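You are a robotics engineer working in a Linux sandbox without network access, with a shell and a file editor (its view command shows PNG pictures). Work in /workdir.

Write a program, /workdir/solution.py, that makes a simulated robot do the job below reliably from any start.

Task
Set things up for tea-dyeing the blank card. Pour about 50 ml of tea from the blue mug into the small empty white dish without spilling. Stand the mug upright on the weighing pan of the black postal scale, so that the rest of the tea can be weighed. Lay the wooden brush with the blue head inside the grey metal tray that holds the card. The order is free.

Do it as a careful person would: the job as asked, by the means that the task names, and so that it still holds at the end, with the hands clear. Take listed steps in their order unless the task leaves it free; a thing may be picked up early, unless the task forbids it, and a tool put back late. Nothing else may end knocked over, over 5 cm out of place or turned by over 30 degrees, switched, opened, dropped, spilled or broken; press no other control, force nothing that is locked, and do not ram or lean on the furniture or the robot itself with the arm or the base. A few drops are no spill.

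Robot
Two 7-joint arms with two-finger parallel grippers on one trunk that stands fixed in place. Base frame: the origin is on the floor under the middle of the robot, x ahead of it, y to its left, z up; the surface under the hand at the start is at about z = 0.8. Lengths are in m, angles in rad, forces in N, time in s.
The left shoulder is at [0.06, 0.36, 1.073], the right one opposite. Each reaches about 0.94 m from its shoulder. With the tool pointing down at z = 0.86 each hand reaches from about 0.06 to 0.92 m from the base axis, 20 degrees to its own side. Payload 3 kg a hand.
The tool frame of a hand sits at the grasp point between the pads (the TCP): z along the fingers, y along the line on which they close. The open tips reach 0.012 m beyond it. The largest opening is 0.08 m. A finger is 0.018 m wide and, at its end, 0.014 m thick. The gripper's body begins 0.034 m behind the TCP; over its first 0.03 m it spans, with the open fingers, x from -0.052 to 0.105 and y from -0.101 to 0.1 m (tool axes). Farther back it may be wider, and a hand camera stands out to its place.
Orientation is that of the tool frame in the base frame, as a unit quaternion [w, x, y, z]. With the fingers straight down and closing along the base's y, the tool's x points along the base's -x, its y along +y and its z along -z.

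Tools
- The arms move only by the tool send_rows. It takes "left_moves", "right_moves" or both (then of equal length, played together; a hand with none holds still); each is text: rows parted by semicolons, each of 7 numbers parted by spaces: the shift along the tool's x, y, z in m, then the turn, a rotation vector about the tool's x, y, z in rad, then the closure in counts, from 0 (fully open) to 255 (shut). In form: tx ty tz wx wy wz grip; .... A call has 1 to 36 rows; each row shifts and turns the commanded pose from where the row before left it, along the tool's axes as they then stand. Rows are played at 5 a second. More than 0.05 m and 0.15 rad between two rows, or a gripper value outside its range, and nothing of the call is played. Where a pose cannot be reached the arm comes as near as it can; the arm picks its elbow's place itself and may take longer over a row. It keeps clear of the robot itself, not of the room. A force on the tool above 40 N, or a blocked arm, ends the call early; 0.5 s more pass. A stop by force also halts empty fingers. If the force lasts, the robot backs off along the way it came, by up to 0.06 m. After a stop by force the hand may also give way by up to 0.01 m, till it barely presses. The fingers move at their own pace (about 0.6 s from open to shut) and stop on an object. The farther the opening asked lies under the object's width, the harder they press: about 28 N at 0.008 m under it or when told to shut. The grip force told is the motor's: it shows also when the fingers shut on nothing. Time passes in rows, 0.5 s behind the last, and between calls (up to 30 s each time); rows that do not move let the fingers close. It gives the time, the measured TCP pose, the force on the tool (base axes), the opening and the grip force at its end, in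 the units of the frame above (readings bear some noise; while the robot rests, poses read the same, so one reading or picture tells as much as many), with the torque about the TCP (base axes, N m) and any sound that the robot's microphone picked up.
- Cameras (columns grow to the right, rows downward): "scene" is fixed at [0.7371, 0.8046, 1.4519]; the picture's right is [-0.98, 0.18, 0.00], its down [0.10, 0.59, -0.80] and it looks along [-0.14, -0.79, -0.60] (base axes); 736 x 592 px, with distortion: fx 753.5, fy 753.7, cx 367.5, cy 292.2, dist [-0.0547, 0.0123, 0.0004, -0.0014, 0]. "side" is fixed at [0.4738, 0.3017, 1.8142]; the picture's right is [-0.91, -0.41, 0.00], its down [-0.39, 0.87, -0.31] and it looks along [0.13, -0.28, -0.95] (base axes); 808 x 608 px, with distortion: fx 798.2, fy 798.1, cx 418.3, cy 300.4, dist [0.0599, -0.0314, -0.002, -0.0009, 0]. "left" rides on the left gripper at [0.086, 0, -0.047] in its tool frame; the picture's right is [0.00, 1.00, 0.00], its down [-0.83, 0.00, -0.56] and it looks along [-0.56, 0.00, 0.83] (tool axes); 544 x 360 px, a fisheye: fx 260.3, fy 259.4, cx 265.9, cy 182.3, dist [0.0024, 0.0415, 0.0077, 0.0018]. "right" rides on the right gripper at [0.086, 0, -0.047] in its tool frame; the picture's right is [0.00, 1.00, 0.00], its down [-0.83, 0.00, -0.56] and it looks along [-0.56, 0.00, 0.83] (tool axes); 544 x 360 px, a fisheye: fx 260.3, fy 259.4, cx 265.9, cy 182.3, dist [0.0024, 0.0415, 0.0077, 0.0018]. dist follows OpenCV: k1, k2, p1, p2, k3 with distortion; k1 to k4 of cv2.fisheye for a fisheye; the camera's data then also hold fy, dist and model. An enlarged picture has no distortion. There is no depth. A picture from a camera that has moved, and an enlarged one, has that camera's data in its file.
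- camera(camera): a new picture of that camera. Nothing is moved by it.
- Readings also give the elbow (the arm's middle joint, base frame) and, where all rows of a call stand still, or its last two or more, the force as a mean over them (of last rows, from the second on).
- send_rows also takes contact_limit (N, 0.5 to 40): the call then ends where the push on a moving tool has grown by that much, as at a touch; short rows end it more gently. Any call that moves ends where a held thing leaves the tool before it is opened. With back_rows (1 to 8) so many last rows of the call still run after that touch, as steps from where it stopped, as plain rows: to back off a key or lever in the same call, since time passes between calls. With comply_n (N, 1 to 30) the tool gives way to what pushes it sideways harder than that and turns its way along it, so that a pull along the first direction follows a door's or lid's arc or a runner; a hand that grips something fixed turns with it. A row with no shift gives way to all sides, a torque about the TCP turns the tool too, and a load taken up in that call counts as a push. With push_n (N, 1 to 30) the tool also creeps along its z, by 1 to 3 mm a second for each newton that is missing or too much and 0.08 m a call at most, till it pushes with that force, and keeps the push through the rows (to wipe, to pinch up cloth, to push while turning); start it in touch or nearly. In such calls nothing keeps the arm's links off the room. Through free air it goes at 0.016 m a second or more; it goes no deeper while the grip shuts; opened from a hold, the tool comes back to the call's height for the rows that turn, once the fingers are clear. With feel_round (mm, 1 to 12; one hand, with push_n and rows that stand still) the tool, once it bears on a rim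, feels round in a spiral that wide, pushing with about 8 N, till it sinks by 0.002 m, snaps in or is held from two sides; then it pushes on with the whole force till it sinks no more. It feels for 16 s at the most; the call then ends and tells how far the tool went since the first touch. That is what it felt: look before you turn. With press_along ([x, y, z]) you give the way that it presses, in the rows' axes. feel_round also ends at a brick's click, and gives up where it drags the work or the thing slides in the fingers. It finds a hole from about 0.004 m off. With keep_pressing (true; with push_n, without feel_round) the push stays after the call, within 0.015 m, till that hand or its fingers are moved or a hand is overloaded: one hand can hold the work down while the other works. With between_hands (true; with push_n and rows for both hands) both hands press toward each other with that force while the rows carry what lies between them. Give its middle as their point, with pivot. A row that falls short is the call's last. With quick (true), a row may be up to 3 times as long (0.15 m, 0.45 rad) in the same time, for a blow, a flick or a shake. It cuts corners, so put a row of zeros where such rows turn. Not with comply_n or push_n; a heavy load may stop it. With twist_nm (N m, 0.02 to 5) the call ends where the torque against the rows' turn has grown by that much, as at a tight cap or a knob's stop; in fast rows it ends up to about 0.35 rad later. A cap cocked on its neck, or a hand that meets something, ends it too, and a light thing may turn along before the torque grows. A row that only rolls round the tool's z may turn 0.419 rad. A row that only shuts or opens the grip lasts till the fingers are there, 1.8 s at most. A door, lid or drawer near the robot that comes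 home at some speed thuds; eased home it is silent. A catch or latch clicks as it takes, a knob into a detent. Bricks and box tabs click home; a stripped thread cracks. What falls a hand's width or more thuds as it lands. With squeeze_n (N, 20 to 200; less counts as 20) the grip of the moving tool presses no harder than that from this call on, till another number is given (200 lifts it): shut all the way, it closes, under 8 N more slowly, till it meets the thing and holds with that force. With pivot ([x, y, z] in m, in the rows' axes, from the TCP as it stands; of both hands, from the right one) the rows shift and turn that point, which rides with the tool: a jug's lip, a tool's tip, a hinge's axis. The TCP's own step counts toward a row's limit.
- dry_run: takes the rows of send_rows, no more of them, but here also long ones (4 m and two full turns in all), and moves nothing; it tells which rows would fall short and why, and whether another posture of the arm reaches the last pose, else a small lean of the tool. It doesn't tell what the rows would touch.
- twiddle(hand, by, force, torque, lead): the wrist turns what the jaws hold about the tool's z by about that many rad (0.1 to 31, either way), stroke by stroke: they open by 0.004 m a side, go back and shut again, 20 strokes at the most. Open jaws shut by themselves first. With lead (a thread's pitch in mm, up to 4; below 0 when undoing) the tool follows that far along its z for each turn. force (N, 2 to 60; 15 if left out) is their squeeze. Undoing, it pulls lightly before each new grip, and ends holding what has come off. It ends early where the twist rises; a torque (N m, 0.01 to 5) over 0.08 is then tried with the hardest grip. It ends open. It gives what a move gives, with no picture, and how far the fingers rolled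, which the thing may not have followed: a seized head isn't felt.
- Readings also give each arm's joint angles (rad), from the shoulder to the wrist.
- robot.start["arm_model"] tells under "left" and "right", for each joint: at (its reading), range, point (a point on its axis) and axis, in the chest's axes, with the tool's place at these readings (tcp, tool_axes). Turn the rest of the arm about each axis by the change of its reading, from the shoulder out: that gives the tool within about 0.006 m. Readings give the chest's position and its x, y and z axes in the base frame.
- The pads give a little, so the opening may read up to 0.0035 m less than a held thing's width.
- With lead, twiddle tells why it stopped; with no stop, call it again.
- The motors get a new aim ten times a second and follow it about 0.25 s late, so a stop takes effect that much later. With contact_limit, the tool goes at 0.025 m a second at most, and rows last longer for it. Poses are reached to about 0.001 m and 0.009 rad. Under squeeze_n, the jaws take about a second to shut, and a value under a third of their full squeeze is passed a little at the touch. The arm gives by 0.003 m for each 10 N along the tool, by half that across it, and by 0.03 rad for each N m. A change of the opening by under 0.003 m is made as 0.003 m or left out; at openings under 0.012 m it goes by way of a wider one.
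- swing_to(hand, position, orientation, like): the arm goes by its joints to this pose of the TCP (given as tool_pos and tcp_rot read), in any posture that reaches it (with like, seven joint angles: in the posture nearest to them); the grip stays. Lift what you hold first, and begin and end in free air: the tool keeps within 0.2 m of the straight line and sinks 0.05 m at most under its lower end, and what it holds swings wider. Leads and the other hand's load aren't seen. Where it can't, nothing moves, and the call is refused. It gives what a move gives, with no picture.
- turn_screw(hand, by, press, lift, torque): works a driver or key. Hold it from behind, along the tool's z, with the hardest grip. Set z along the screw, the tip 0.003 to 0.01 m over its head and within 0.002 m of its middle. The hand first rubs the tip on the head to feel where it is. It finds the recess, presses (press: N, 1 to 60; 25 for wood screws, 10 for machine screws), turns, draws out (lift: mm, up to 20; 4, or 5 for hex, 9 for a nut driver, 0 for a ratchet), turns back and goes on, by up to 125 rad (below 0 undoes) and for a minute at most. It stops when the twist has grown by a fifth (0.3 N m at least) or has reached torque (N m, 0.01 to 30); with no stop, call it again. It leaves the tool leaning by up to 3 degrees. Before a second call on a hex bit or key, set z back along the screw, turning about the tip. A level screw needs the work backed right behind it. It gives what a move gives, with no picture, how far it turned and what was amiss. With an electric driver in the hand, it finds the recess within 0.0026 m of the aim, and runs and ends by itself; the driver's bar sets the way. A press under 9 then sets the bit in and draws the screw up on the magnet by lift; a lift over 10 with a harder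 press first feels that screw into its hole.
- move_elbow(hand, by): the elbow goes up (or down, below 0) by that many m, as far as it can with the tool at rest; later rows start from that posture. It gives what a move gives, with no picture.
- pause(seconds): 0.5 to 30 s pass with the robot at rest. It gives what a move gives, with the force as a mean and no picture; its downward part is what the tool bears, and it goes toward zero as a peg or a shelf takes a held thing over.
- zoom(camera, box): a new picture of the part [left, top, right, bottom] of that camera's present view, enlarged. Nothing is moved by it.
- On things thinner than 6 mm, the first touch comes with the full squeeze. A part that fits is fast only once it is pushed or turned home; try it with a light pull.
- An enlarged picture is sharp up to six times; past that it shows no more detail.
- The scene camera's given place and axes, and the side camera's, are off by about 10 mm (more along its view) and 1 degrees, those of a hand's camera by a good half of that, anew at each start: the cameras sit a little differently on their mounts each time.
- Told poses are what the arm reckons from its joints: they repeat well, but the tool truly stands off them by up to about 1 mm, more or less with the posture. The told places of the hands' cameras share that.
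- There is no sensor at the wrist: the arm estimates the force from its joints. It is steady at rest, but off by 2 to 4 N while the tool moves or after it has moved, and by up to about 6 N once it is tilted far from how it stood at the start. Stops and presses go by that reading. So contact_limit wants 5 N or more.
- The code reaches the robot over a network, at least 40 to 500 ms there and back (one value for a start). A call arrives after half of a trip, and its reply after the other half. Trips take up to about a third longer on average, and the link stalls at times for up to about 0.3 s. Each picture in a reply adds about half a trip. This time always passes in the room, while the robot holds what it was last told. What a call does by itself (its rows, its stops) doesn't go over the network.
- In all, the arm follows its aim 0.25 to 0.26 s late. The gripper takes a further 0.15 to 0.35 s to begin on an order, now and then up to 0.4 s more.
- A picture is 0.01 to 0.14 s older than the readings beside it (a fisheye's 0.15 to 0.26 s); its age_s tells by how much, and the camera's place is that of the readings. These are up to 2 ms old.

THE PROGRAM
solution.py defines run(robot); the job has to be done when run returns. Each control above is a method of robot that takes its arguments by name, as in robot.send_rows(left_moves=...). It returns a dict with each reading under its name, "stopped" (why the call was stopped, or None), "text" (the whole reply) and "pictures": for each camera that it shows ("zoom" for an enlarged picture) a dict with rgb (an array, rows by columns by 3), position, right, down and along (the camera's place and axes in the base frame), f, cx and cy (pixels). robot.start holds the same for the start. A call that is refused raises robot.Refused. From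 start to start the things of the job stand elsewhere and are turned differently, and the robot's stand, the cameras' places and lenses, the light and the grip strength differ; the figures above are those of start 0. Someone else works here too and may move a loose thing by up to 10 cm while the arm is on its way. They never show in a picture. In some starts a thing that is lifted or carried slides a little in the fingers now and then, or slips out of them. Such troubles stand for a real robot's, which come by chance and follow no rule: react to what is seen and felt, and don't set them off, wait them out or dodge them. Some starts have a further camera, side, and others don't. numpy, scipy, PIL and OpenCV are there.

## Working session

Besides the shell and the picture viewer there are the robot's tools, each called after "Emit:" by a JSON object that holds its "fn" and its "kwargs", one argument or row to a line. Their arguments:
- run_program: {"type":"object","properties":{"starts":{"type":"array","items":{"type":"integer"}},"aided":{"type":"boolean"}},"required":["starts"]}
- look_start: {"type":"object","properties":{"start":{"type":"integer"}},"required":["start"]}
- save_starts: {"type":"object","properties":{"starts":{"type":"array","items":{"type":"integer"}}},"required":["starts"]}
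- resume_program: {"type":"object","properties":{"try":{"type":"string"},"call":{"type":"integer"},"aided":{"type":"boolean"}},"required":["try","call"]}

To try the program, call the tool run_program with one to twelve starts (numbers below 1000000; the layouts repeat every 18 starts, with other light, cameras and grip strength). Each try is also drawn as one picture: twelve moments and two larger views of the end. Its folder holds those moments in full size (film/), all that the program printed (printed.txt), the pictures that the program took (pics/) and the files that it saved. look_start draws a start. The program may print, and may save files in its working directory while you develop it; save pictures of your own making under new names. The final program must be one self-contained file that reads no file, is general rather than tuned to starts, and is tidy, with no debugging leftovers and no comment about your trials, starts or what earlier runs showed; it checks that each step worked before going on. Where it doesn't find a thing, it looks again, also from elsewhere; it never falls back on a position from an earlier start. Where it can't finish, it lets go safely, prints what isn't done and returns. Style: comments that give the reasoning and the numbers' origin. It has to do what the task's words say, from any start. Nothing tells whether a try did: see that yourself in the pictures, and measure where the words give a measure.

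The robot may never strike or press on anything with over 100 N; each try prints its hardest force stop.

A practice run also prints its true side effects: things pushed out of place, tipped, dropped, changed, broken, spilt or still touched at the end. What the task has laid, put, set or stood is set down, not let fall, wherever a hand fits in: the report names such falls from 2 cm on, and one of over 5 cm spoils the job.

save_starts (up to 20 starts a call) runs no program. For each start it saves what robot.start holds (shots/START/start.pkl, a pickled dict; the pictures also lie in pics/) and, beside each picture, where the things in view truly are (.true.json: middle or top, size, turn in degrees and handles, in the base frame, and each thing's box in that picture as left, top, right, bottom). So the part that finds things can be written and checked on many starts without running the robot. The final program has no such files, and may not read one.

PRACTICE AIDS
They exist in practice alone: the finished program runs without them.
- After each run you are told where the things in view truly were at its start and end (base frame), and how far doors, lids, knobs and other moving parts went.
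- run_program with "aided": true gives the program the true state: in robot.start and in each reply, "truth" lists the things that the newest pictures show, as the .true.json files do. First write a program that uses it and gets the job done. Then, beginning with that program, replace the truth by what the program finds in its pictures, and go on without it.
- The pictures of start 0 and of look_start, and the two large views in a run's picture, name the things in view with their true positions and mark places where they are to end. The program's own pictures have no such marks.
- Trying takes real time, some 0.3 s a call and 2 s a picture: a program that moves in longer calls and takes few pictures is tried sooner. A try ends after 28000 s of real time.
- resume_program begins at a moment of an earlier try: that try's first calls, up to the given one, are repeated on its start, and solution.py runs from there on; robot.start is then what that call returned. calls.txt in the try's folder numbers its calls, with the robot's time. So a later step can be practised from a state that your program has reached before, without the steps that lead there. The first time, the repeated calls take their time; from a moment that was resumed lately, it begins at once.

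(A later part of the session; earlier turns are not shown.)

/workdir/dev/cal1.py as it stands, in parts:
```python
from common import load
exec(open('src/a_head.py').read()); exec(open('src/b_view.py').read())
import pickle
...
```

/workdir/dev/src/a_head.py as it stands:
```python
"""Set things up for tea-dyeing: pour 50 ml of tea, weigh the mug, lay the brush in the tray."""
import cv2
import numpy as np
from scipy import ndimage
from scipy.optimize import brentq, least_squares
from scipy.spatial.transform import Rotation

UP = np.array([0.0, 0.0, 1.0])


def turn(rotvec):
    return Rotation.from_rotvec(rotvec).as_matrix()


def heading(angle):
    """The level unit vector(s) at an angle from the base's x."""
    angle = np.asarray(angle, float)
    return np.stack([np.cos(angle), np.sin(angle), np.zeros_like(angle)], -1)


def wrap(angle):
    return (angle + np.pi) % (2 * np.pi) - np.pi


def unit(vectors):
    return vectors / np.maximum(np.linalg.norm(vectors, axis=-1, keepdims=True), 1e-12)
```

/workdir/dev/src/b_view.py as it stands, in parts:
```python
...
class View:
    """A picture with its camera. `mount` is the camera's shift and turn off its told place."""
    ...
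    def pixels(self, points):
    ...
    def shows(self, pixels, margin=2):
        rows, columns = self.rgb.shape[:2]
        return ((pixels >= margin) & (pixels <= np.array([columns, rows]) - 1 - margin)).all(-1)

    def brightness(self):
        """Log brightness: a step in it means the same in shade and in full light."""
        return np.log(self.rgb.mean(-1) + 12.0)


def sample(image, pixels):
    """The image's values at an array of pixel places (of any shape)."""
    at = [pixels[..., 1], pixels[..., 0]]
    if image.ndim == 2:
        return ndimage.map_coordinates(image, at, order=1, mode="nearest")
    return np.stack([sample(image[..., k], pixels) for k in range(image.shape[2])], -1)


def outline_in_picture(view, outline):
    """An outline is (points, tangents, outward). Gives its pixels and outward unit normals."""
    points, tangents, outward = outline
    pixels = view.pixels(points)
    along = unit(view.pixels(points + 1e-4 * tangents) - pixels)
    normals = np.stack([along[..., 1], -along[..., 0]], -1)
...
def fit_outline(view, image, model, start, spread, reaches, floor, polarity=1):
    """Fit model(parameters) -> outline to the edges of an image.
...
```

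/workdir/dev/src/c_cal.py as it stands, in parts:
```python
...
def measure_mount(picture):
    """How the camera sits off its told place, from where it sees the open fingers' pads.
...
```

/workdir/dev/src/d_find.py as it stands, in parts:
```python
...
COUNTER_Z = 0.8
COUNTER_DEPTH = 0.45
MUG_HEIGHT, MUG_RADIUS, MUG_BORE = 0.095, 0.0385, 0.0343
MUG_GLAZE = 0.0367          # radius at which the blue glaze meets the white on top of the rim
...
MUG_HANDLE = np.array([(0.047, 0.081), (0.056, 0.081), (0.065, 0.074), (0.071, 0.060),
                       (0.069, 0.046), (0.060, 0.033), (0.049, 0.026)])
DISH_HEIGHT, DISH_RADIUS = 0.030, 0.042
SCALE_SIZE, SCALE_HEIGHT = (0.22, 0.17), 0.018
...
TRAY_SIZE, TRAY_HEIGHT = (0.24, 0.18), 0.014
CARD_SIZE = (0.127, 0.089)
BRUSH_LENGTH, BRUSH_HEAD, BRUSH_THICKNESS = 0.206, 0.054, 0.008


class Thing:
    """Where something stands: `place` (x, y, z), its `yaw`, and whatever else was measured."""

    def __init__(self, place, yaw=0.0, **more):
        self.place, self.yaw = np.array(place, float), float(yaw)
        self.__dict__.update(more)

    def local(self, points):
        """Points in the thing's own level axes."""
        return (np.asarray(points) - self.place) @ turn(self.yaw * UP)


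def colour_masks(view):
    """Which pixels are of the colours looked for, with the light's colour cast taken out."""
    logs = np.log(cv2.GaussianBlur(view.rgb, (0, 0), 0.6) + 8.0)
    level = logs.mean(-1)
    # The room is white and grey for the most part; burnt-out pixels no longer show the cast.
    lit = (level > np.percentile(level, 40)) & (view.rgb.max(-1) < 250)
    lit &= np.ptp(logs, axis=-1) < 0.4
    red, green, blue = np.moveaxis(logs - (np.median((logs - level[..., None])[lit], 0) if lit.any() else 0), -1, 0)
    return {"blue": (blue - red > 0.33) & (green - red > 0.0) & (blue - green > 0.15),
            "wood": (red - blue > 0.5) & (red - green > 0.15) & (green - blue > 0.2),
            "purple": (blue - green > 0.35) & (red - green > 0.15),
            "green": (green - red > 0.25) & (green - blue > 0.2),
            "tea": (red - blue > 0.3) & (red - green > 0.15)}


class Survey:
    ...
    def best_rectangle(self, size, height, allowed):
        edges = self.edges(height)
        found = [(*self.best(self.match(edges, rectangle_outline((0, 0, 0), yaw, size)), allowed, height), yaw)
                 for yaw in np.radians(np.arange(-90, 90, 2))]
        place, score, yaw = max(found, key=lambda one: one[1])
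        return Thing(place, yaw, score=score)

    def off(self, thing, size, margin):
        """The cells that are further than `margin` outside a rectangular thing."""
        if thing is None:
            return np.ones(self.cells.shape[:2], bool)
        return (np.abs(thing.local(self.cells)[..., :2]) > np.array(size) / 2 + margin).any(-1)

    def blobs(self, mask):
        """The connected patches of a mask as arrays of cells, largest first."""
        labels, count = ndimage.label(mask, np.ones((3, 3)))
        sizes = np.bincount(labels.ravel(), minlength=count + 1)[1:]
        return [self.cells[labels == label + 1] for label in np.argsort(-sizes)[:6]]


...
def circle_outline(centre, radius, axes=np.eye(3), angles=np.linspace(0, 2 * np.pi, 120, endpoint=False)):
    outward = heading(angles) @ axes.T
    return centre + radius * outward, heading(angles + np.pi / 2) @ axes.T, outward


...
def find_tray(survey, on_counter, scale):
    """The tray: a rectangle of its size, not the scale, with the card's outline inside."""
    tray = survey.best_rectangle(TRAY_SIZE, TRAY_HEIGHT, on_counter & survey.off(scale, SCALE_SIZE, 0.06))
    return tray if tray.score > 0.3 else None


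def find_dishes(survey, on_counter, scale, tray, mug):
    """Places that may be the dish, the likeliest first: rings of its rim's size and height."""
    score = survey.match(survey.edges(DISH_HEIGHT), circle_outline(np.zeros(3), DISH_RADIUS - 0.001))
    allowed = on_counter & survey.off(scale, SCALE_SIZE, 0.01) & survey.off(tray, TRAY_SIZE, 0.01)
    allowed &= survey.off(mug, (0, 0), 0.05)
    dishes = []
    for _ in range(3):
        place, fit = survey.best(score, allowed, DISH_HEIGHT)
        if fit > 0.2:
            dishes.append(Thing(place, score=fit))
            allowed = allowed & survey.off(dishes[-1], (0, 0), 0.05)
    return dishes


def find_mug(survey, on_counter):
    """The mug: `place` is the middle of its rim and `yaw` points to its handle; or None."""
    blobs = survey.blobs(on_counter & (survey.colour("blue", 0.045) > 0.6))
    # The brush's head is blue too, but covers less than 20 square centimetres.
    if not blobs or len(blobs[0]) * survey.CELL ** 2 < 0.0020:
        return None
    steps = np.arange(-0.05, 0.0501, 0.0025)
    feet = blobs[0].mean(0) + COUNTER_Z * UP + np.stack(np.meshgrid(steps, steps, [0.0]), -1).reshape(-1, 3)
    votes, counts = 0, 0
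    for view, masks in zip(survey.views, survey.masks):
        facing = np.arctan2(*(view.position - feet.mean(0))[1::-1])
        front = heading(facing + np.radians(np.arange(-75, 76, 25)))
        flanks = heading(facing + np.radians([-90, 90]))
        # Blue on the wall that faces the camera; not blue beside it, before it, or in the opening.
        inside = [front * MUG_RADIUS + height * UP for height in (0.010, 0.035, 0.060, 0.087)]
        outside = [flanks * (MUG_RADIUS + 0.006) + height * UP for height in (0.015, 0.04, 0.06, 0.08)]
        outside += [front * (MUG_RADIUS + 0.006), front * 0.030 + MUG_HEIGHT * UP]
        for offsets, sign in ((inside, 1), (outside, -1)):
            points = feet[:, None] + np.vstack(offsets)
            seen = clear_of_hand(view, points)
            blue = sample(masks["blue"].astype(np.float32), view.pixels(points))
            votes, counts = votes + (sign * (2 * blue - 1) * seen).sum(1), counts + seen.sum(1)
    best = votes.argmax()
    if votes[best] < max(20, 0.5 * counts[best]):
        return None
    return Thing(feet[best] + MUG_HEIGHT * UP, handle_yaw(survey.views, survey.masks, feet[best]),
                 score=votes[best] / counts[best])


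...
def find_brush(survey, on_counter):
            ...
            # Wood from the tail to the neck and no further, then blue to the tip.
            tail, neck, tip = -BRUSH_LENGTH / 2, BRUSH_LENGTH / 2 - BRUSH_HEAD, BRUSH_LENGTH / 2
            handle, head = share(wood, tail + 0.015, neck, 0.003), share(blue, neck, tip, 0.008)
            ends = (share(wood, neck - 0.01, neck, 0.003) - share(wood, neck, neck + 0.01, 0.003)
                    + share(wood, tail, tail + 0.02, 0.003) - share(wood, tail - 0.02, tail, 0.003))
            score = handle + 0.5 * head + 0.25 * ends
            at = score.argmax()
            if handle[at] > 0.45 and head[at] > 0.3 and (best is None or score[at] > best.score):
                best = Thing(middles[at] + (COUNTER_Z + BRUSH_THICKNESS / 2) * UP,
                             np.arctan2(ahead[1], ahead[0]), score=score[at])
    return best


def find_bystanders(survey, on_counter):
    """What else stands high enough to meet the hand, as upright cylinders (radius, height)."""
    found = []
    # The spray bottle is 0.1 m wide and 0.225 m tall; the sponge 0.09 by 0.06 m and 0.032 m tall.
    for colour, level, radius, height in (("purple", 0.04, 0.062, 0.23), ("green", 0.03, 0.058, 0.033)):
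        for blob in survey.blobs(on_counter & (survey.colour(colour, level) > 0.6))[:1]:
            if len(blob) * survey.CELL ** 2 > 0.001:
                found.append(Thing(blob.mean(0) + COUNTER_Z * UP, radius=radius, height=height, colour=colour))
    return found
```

View /workdir/dev/m.png

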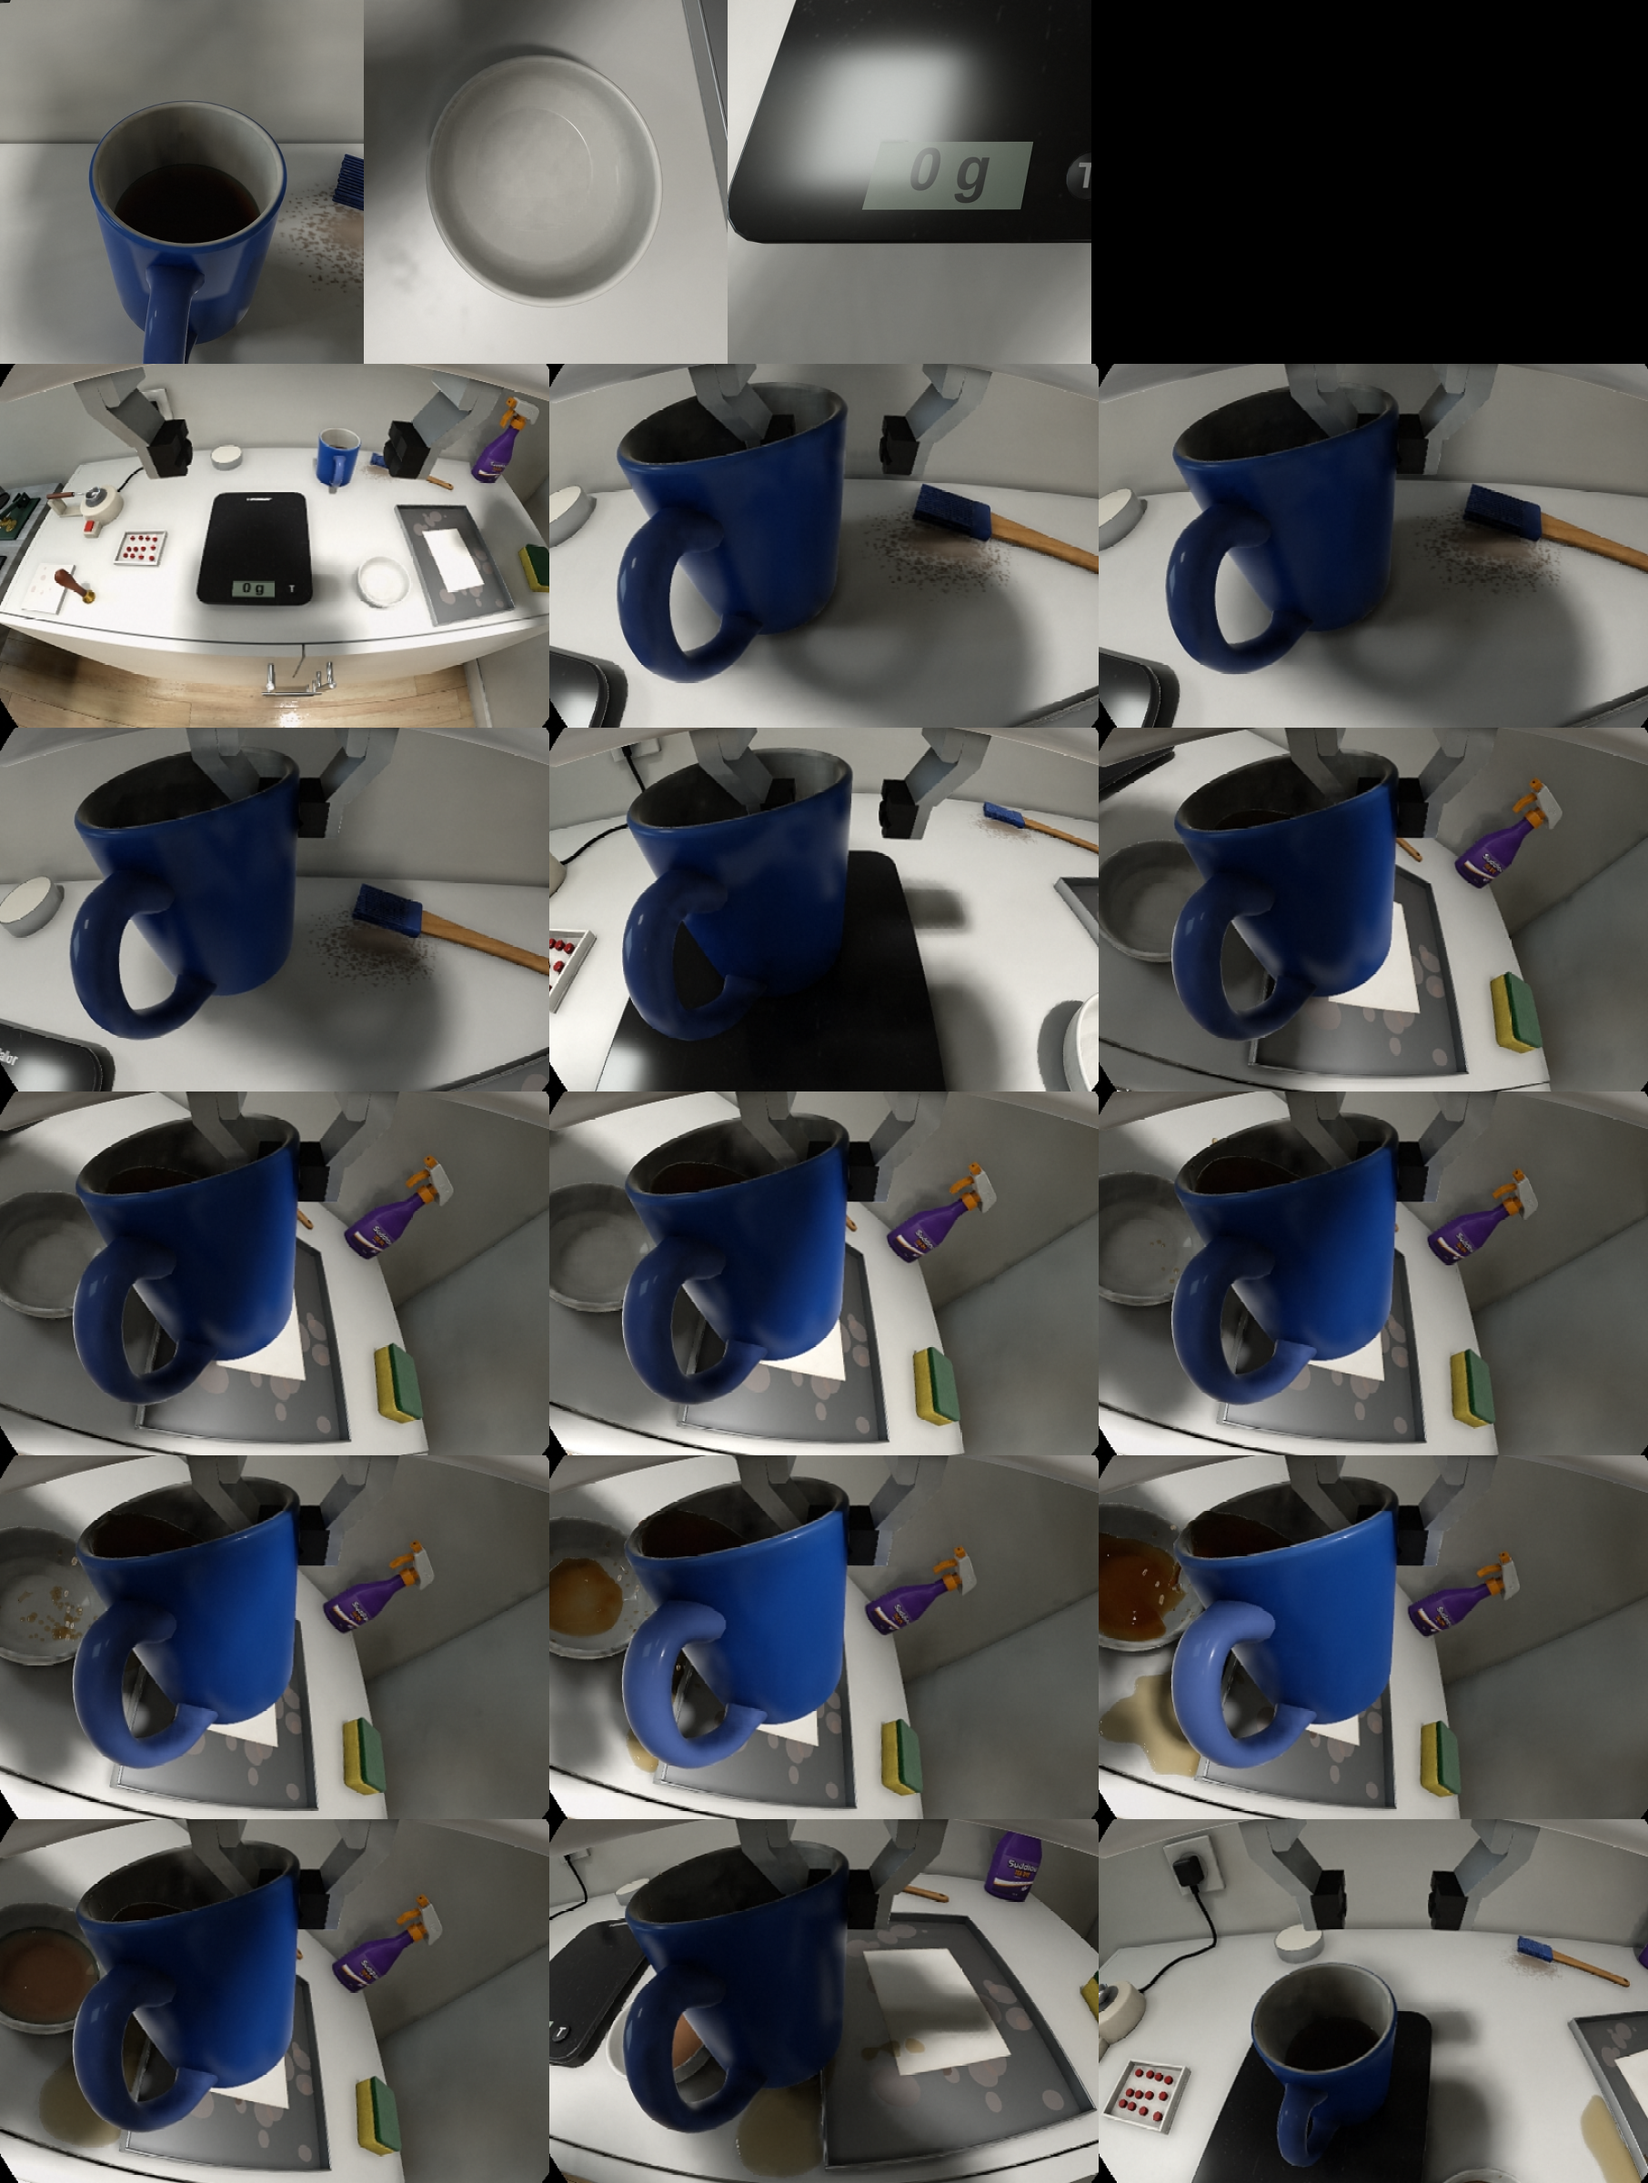

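```bash
cd /workdir; grep -h -i -A4 "short\|dry" runs/00*/printed.txt | cut -c1-700 | head -30; cat dev/e7.py | head -50; cat runs/002_start0/pics/007_zoom.json | tr -d '\n ' | cut -c1-600
```

```text
{'stopped': None, 'text': 'left hand would fall short: row 2 (row 2: the arm is stretched; short by 0.25 m and 0.0 rad; no clear posture reaches the last pose from here)', 'left hand would fall short': 'row 2 (row 2: the arm is stretched; short by 0.25 m and 0.0 rad; no clear posture reaches the last pose from here)', 'truth': [{'name': 'mug', 'centre': [0.818, 0.122, 0.847], 'size': [0.116, 0.078, 0.095], 'yaw': 172.0, 'tilt': 0, 'foot_top_z': [0.8, 0.895], 'handles': [[0.765, 0.129, 0.855]]}, {'name': 'dye dish', 'centre': [0.579, 0.077, 0.815], 'size': [0.085, 0.083, 0.03], 'yaw': 157.0, 'tilt': 0, 'foot_top_z': [0.8, 0.83]}, {'name': 'postal scale pan', 'top': [0.676, 0.27, 0.818], 'size
move left [0.659 0.107 0.95 ] err [ 0.0007  0.0002 -0.0004] [-0.0003 -0.0049 -0.002 ] t 7.7 F [-0.6, -0.6, -0.7] M [0.16, 0.19, 0.1] w 0.08 0.2
zoom left [151, 14, 301, 165] {'position': array([0.5908, 0.1078, 1.02  ]), 'right': array([ 1.0e-04,  1.0e+00, -1.1e-03]), 'down': array([9.554e-01, 2.000e-04, 2.953e-01]), 'along': array([ 0.2953, -0.0011, -0.9554]), 'f': 739.3, 'cx': 415.8, 'cy': 593.6, 'age_s': 0.188, 'rgb': (544, 544, 3)}
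zoom left [398, 45, 499, 145] {'position': array([0.5908, 0.1078, 1.0199]), 'right': array([ 2.0e-04,  1.0e+00, -1.1e-03]), 'down': array([9.554e-01, 1.000e-04, 2.952e-01]), 'along': array([ 0.2952, -0.0011, -0.9554]), 'f': 722.5, 'cx': -403.3, 'cy': 608.7, 'age_s': 0.2, 'rgb': (544, 544, 3)}
t: 10.5
def run(robot):
    b=Bot(robot)
    br=b.truth['paste brush']['centre']
    b.move('right',[0.42,-0.3,1.05],tool(0,0.))
    P=np.array([0.62,0.15,0.95])
    b.move('left',P,tool(0,0))
    b.move('right',[0.42,0.0-0.1,1.02],tool(0.8,0.9))
    def shot():
        pic=robot.camera(camera='right')['pictures']['right']
        b.save('z',zoom_at(b,'right',pic,P+[0,0,0.05],0.15))
    b.move('left',P,tool(0.8,0)); shot()
    b.move('left',P,tool(0.8-np.pi/2,0),grip=200); shot()
    b.move('left',[0.5,0.35,1.05],tool(0,0))
    b.move('right',[0.76,-0.09,0.97],tool(0,0))
    pic=robot.camera(camera='right')['pictures']['right']
    b.save('z',zoom_at(b,'right',pic,br,0.11))
    b.move('right',[0.72,-0.06,0.90],tool(0,0.35))
    pic=robot.camera(camera='right')['pictures']['right']
    b.save('z',zoom_at(b,'right',pic,br,0.11))
    robot.zoom(camera='right',box=[90,200,450,360])
{"position":[0.7132,0.1194,1.0295],"right":[0.0011,1.0,-0.0031],"down":[0.7012,0.0014,0.713],"along":[0.713,-0.0029,-0.7012],"f":668.2,"cx":271.5,"cy":356.1,"age_s":0.201}
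```

```bash
cd /workdir/dev/src && python3 - <<'E'
import re
a=open('a_head.py').read()
a=a.replace('''    return vectors / np.maximum(np.linalg.norm(vectors, axis=-1, keepdims=True), 1e-12)
''','''    return vectors / np.maximum(np.linalg.norm(vectors, axis=-1, keepdims=True), 1e-12)


def frame(position, rotation=np.eye(3)):
    """A pose as a 4 by 4 matrix."""
    pose = np.eye(4)
    pose[:3, :3], pose[:3, 3] = rotation, position
    return pose


def placed(pose, points):
    return np.asarray(points) @ pose[:3, :3].T + pose[:3, 3]


def raised(pose, height):
    return frame(height * UP) @ pose


def bearing(vector):
    return np.arctan2(vector[1], vector[0])


def level_distance(first, second):
    return np.linalg.norm(np.subtract(first, second)[..., :2], axis=-1)


class Trouble(Exception):
    """A step that can't be finished."""
''')
open('a_head.py','w').write(a)

b=open('b_view.py').read()
b=b.replace('''        return np.log(self.rgb.mean(-1) + 12.0)
''','''        return np.log(self.rgb.mean(-1) + 12.0)

    def balanced(self):
        """The picture with the light's colour cast taken out."""
        rgb = cv2.GaussianBlur(self.rgb, (0, 0), 0.6)
        logs = np.log(rgb + 8.0)
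        level = logs.mean(-1)
        # The room is white and grey for the most part; burnt-out pixels no longer show the cast.
        plain = (level > np.percentile(level, 40)) & (self.rgb.max(-1) < 250) & (np.ptp(logs, axis=-1) < 0.4)
        cast = np.median((logs - level[..., None])[plain], 0) if plain.any() else 0.0
        return np.exp(logs - cast) - 8.0

    def blueness(self):
        rgb = self.balanced()
        return rgb[..., 2] - rgb[..., 0]
''')
open('b_view.py','w').write(b)

d=open('d_find.py').read()
old=d[d.index('def colour_masks'):d.index('    return {"blue"')]
d=d.replace(old,'''def colour_masks(view):
    """Which pixels are of the colours looked for, by the ratios of red, green and blue."""
    red, green, blue = np.moveaxis(np.log(view.balanced() + 8.0), -1, 0)
''')
old=d[d.index('class Thing'):d.index('def colour_masks')]
d=d.replace(old,'''class Thing:
    """Where something stands: `place` (x, y, z), its `yaw`, and whatever else was measured.

    To the hands it is a block: a rectangle of `size`, grown by `radius`, that ends at `top`.
    """

    def __init__(self, place, yaw=0.0, size=(0.0, 0.0), radius=0.0, top=None, **more):
        self.place, self.yaw = np.array(place, float), float(yaw)
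        self.size, self.radius = np.array(size, float), radius
        self.top = self.place[2] if top is None else top
        self.__dict__.update(more)

    def local(self, points):
        """Points in the thing's own level axes."""
        return (np.asarray(points) - self.place) @ turn(self.yaw * UP)

    def beside(self, points):
        """How far points are outside the thing, seen from above."""
        outside = np.abs(self.local(points)[..., :2]) - self.size / 2
        return np.linalg.norm(np.maximum(outside, 0), axis=-1) + np.minimum(outside.max(-1), 0) - self.radius

    def gap(self, points):
        return np.maximum(self.beside(points), points[..., 2] - self.top).min()


''')
d=d.replace("return Thing(place, yaw, score=score)","return Thing(place, yaw, size, score=score)")
old=d[d.index('    def off(self'):d.index('    def blobs')]
d=d.replace(old,'''    def off(self, things, margin):
        """The cells that are further than `margin` outside these things."""
        clear = np.ones(self.cells.shape[:2], bool)
        for thing in things:
            if thing is not None:
                clear &= thing.beside(self.cells) > margin
        return clear

''')
d=d.replace("survey.off(scale, SCALE_SIZE, 0.06)","survey.off([scale], 0.06)")
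d=d.replace('"""The tray: a rectangle of its size, not the scale, with the card\'s outline inside."""','"""The tray: a rectangle of its size that is not the scale; or None."""')
d=d.replace("def find_dishes(survey, on_counter, scale, tray, mug):","def find_dishes(survey, on_counter, others):")
d=d.replace('''    allowed = on_counter & survey.off(scale, SCALE_SIZE, 0.01) & survey.off(tray, TRAY_SIZE, 0.01)
    allowed &= survey.off(mug, (0, 0), 0.05)
''','''    allowed = on_counter & survey.off(others, 0.01)
''')
d=d.replace("dishes.append(Thing(place, score=fit))","dishes.append(Thing(place, radius=DISH_RADIUS, score=fit))")
d=d.replace("survey.off(dishes[-1], (0, 0), 0.05)","survey.off(dishes, 0.01)")
d=d.replace('''feet[best]),
                 score=''','''feet[best]),
                 radius=MUG_RADIUS, score=''')
d=d.replace('''                best = Thing(middles[at] + (COUNTER_Z + BRUSH_THICKNESS / 2) * UP,
                             np.arctan2(ahead[1], ahead[0]), score=score[at])''','''                best = Thing(middles[at] + (COUNTER_Z + BRUSH_THICKNESS) * UP, bearing(ahead),
                             (BRUSH_LENGTH, BRUSH_WIDTH), score=score[at])''')
d=d.replace("BRUSH_LENGTH, BRUSH_HEAD, BRUSH_THICKNESS = 0.206, 0.054, 0.008","BRUSH_LENGTH, BRUSH_WIDTH, BRUSH_HEAD, BRUSH_THICKNESS = 0.206, 0.036, 0.054, 0.008")
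d=d.replace("radius=radius, height=height, colour=colour","radius=radius, top=COUNTER_Z + height, colour=colour")
d=d.replace("CARD_SIZE = (0.127, 0.089)\n","")
open('d_find.py','w').write(d)
E
cat > e_close.py <<'E'
# ------------------------------------------------------------------ measuring from close by

def held_volume(tilt):
    """The ml that the mug holds when tilted so far: its bore below the level of the lip."""
    across = np.linspace(-MUG_BORE, MUG_BORE, 200)
    depth = np.clip(MUG_DEPTH - np.multiply.outer(np.tan(tilt), MUG_BORE - across), 0, None)
    return 1e6 * (2 * np.sqrt(MUG_BORE ** 2 - across ** 2) * depth).sum(-1) * (across[1] - across[0])


def tilt_holding(volume):
    tilts = np.radians(np.arange(89.0, -0.1, -0.25))
    return np.interp(volume, held_volume(tilts), tilts)


def fit_rim(view, mug):
    """The middle of a standing mug's rim, from the line where its blue glaze ends; or None."""
    reach = view.focal[0] / np.linalg.norm(mug.place - view.position) * 0.001
    centre, on_edge = fit_outline(view, view.blueness(), lambda at: circle_outline(at, MUG_GLAZE), mug.place,
                                  [0.01, 0.01, 0.004], np.ceil(reach * np.array([8, 4, 1.5, 0.6])), 1.5)
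    print("rim", np.round(centre, 4), round(on_edge.mean(), 2))  #DEV
    return centre if on_edge.mean() > 0.45 and abs(centre[2] - mug.place[2]) < 0.006 else None


def tea_depth(view, rim):
    """How far under the rim the tea stands: where the white far wall turns dark; or None."""
    far = bearing(rim - view.position) + np.radians(np.arange(-40, 41, 4))
    depths = np.arange(0.005, MUG_DEPTH, 0.00025)
    points = rim + MUG_BORE * heading(far) - depths[:, None, None] * UP
    sight = points - view.position
    opening = view.position + sight * (rim[2] - view.position[2]) / sight[..., 2:]
    in_sight = level_distance(opening, rim) < MUG_BORE - 0.001
    shade = np.log(sample(cv2.GaussianBlur(view.rgb[..., 1:].mean(-1), (0, 0), 1.0), view.pixels(points)) + 6.0)
    drop = -ndimage.gaussian_filter1d(shade, 3, axis=0, order=1, mode="nearest") * in_sight
    # The tea may still be rocking a little, so the line may lie aslant.
    aside = np.sin(far - far.mean())
    rows = np.arange(len(depths))[:, None]
    lines = [ndimage.map_coordinates(drop, np.broadcast_arrays(rows + slant * aside, np.arange(len(far))), order=1).mean(1)
             for slant in np.arange(-12, 13, 2)]
    strength = np.max(lines, 0)
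    print("level", round(depths[strength.argmax()], 4), round(strength.max(), 3))  #DEV
    return depths[strength.argmax()] if strength.max() > 0.02 else None


def mug_outline(pose, eye):
    """The edge of the mug's blue body as seen from `eye`: both flanks, the foot, the rim."""
    sight = placed(np.linalg.inv(pose), eye)
    facing, half = bearing(sight), np.arccos(min(MUG_BODY / np.hypot(*sight[:2]), 1.0))
    rows = [(MUG_BODY * heading(angle) - depth * UP, UP, heading(angle))
            for angle in (facing - half, facing + half) for depth in np.linspace(0.012, 0.084, 19)]
    for angle in facing + half * np.linspace(-0.8, 0.8, 21):
        outward, along = heading(angle), heading(angle + np.pi / 2)
        rows += [(MUG_FOOT * outward - (MUG_HEIGHT - 0.003) * UP, along, -UP),
                 ((MUG_GLAZE + 0.0005) * outward, along, UP)]
    points, tangents, outward = np.stack(rows, 1)
    return placed(pose, points), tangents @ pose[:3, :3].T, outward @ pose[:3, :3].T


def fit_mug(view, guess, handle, tcp, reaches=(14, 7, 3, 2)):
    """The pose of a mug right before the hand, and the share of its outline that was found.

    A mug's pose has its origin in the middle of the rim and z up its axis; `handle` is the
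    handle's direction in it. Neither the handle nor the fingers belong to the outline.
    """
    arc = placed(guess, heading(handle) * MUG_HANDLE[:, :1] + (MUG_HANDLE[:, 1:] - MUG_HEIGHT) * UP)
    points = mug_outline(guess, view.position)[0]
    apart = np.linalg.norm(unit(points - view.position)[:, None] - unit(arc - view.position), axis=-1)
    free = (apart * np.linalg.norm(arc - view.position, axis=-1)).min(1) > 0.013
    free &= view.shows(view.pixels(points), 6) & (np.linalg.norm(points - tcp, axis=1) > 0.017)

    def pose(change):
        return guess @ frame(change[:3], turn([*change[3:], 0.0]))

    def model(change):
        return tuple(part[free] for part in mug_outline(pose(change), view.position))

    change, on_edge = fit_outline(view, view.blueness(), model, np.zeros(5), [0.006] * 3 + [0.1] * 2,
                                  reaches, 2.0, polarity=-1)
    print("mugfit", np.round(change[:3] * 1000, 1), np.round(np.degrees(change[3:]), 1), free.sum(), round(on_edge.mean(), 2))  #DEV
    return pose(change), on_edge.mean()


def fit_dish(view, dish, in_sight=None):
    """The middle of the dish's rim, and the share of the rim that was found."""
    angles = np.linspace(0, 2 * np.pi, 120, endpoint=False)
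    if in_sight is not None:
        angles = angles[in_sight(circle_outline(dish.place, DISH_RADIUS)[0])]
    if len(angles) < 30:
        return dish.place, 0.0
    reach = view.focal[0] / np.linalg.norm(dish.place - view.position) * 0.001
    image = cv2.GaussianBlur(view.brightness(), (0, 0), max(0.7, 0.3 * reach))
    centre, on_edge = fit_outline(view, image, lambda at: circle_outline(at, DISH_RADIUS, angles=angles), dish.place,
                                  [0.005, 0.005, 0.001], np.ceil(reach * np.array([3, 2, 1])), 0.008 / reach, polarity=0)
    print("dish", np.round(centre, 4), len(angles), round(on_edge.mean(), 2))  #DEV
    return centre, on_edge.mean()


E
cat > f_arm.py <<'E'
# ------------------------------------------------------------------ the arms

ROW_TIME = 0.2
OPEN, SHUT = 0, 255


def grip_for(opening):
    return round(SHUT * (1 - opening / 0.08))


def tool_pose(position, yaw, pitch):
    """Fingers down and closing across `yaw`, their tips leant that way by `pitch`."""
    return frame(position, turn(yaw * UP) @ turn([0.0, -pitch, 0.0]) @ np.diag([-1.0, 1.0, -1.0]))


def step_between(first, second):
    """The row that leads from one pose to the next."""
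    step = np.linalg.inv(first) @ second
    return np.r_[step[:3, 3], Rotation.from_matrix(step[:3, :3]).as_rotvec()]


def glide(start, end, speed=0.22, spin=0.65):
    """A pose for each row of a straight move that eases in and out, so that tea doesn't slosh."""
    step = step_between(start, end)
    seconds = 1.5 * max(np.linalg.norm(step[:3]) / speed, np.linalg.norm(step[3:]) / spin)
    shares = np.linspace(0, 1, int(seconds / ROW_TIME) + 2)[1:]
    return [start @ frame(share * step[:3], turn(share * step[3:])) for share in shares ** 2 * (3 - 2 * shares)]


class Arm:
    """One arm with its hand and camera."""

    def __init__(self, robot, name):
        self.robot, self.name = robot, name
        self.side = 1 if name == "left" else -1
        self.shoulder = np.add(robot.start["chest position"], robot.start["arm_model"][name]["point"][0])
        self.grip = OPEN
        self.mount, self.mount_fit = np.zeros(6), 0.0
        self.note(robot.start)

    def note(self, reply):
        w, x, y, z = reply[self.name + "_tcp_rot"]
        self.pose = frame(reply[self.name + "_tool_pos"], Rotation.from_quat([x, y, z, w]).as_matrix())
        self.width = reply[self.name + "_grip_width"]
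        self.stopped = reply["stopped"]
        self.last = reply  #DEV

    def rows(self, poses):
        steps = [step_between(*pair) for pair in zip([self.pose, *poses], poses)]
        return {self.name + "_moves": "; ".join(" ".join(f"{value:.5f}" for value in step) + f" {self.grip}"
                                                for step in steps)}

    def play(self, poses, **options):
        """Go through the poses, one a row. False if something ended the move early."""
        for first in range(0, len(poses), 36):
            self.note(self.robot.send_rows(**self.rows(poses[first:first + 36]), **options))
            if self.stopped:
                print("stopped", self.name, self.last["t"], self.stopped[:150], np.round(self.pose[:3, 3], 4), self.last[self.name + "_wrist_force"])  #DEV
                return False
        return True

    def go(self, pose, speed=0.22, spin=0.65, **options):
        """Glide to a pose and come to rest. False if the hand didn't get there."""
        done = self.play(glide(self.pose, pose, speed, spin) + [pose], **options)
        miss = step_between(self.pose, pose)
        if done and (np.linalg.norm(miss[:3]) > 0.003 or np.linalg.norm(miss[3:]) > 0.02): print("missed", self.name, self.last["t"], np.round(pose[:3, 3], 3), np.round(miss, 4), self.last["text"][:200])  #DEV
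        return done and np.linalg.norm(miss[:3]) < 0.008 and np.linalg.norm(miss[3:]) < 0.04

    def feel_down(self, distance):
        """Sink by up to that much, slowly enough for a soft stop. True if it met something."""
        # 0.0015 m a row: the stop comes 0.25 s late, which then adds about 6 N.
        poses = [raised(self.pose, -down) for down in np.arange(0.0015, distance + 0.001, 0.0015)]
        return not self.play(poses, contact_limit=6.0)

    def set_grip(self, grip):
        self.grip = grip
        self.play([self.pose])

    def spare_reach(self, pose):
        """How much further the arm could stretch in that pose."""
        # By the arm's model the wrist circles the tool's z 0.207 m behind the TCP at a radius of
        # 0.088 m, and upper arm and forearm together are 0.719 m long.
        shoulder = (self.shoulder - pose[:3, 3]) @ pose[:3, :3]
        return 0.719 - np.hypot(np.hypot(*shoulder[:2]) - 0.088, shoulder[2] + 0.207)

    def can_play(self, poses):
        try:
            reply = self.robot.dry_run(**self.rows(poses))
        except self.robot.Refused:
            return False
        print("dry", reply["text"][:160])  #DEV
        return "row " not in str(reply.get(self.name + " hand would fall short", ""))

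    def view_of(self, picture):
        """A picture of this hand's camera; with open fingers it also tells how the camera sits."""
        if self.width > 0.079 and self.mount_fit < 0.9:
            mount, fit = measure_mount(picture)
            if fit > max(self.mount_fit, 0.5):
                self.mount, self.mount_fit = mount, fit
        return View(picture, self.mount)

    def look(self):
        return self.view_of(self.robot.camera(camera=self.name)["pictures"][self.name])

    def zoom(self, view, place, radius):
        """An enlarged picture of what lies within `radius` of a place in the present view."""
        middle = view.pixels(place)
        half = view.focal[0] * radius / np.linalg.norm(place - view.position)
        box = np.clip([middle - half, middle + half], 0, view.rgb.shape[1::-1]).astype(int)
        if np.ptp(box, axis=0).min() < half:
            return view
        return View(self.robot.zoom(camera=self.name, box=box.ravel().tolist())["pictures"]["zoom"], self.mount)


def box_points(low, high, step=0.02):
    """Points on the faces of a box."""
    lines = [np.linspace(a, b, int(abs(b - a) / step) + 2) for a, b in zip(low, high)]
    points = np.stack(np.meshgrid(*lines), -1).reshape(-1, 3)
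    return points[(np.isclose(points, low) | np.isclose(points, high)).any(1)]


# The hand behind the fingers, in the tool frame: body, its thicker middle, camera, plug, wrist.
HAND = np.vstack([box_points((-0.023, -0.102, -0.112), (0.023, 0.102, -0.034)),
                  box_points((-0.031, -0.05, -0.112), (0.031, 0.05, -0.034)),
                  box_points((0.06, -0.02, -0.09), (0.112, 0.02, -0.047)),
                  box_points((-0.054, -0.03, -0.09), (-0.031, 0.03, -0.046)),
                  box_points((-0.056, -0.06, -0.29), (0.056, 0.09, -0.113), 0.03)])


def finger_points(opening):
    return np.vstack([box_points((-0.01, side * opening / 2, -0.034), (0.01, side * (opening / 2 + 0.015), 0.01))
                      for side in (1, -1)])


E
sed -i 's/^MUG_HEIGHT, MUG_RADIUS, MUG_BORE = 0.095, 0.0385, 0.0343/MUG_HEIGHT, MUG_RADIUS, MUG_BODY, MUG_FOOT = 0.095, 0.0385, 0.038, 0.036\nMUG_DEPTH, MUG_BORE = 0.088, 0.0343/' d_find.py; head -16 d_find.py
```

```text
# ------------------------------------------------------------------ the things (sizes in m)

COUNTER_Z = 0.8
COUNTER_DEPTH = 0.45
MUG_HEIGHT, MUG_RADIUS, MUG_BODY, MUG_FOOT = 0.095, 0.0385, 0.038, 0.036
MUG_DEPTH, MUG_BORE = 0.088, 0.0343
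MUG_GLAZE = 0.0367          # radius at which the blue glaze meets the white on top of the rim
# The middle line of the handle: distance from the mug's axis, height over its foot.
MUG_HANDLE = np.array([(0.047, 0.081), (0.056, 0.081), (0.065, 0.074), (0.071, 0.060),
                       (0.069, 0.046), (0.060, 0.033), (0.049, 0.026)])
DISH_HEIGHT, DISH_RADIUS = 0.030, 0.042
SCALE_SIZE, SCALE_HEIGHT = (0.22, 0.17), 0.018
SCALE_DISPLAY, SCALE_PAN = -0.086, 0.018    # their middles along the scale's length
TRAY_SIZE, TRAY_HEIGHT = (0.24, 0.18), 0.014
BRUSH_LENGTH, BRUSH_WIDTH, BRUSH_HEAD, BRUSH_THICKNESS = 0.206, 0.036, 0.054, 0.008
```

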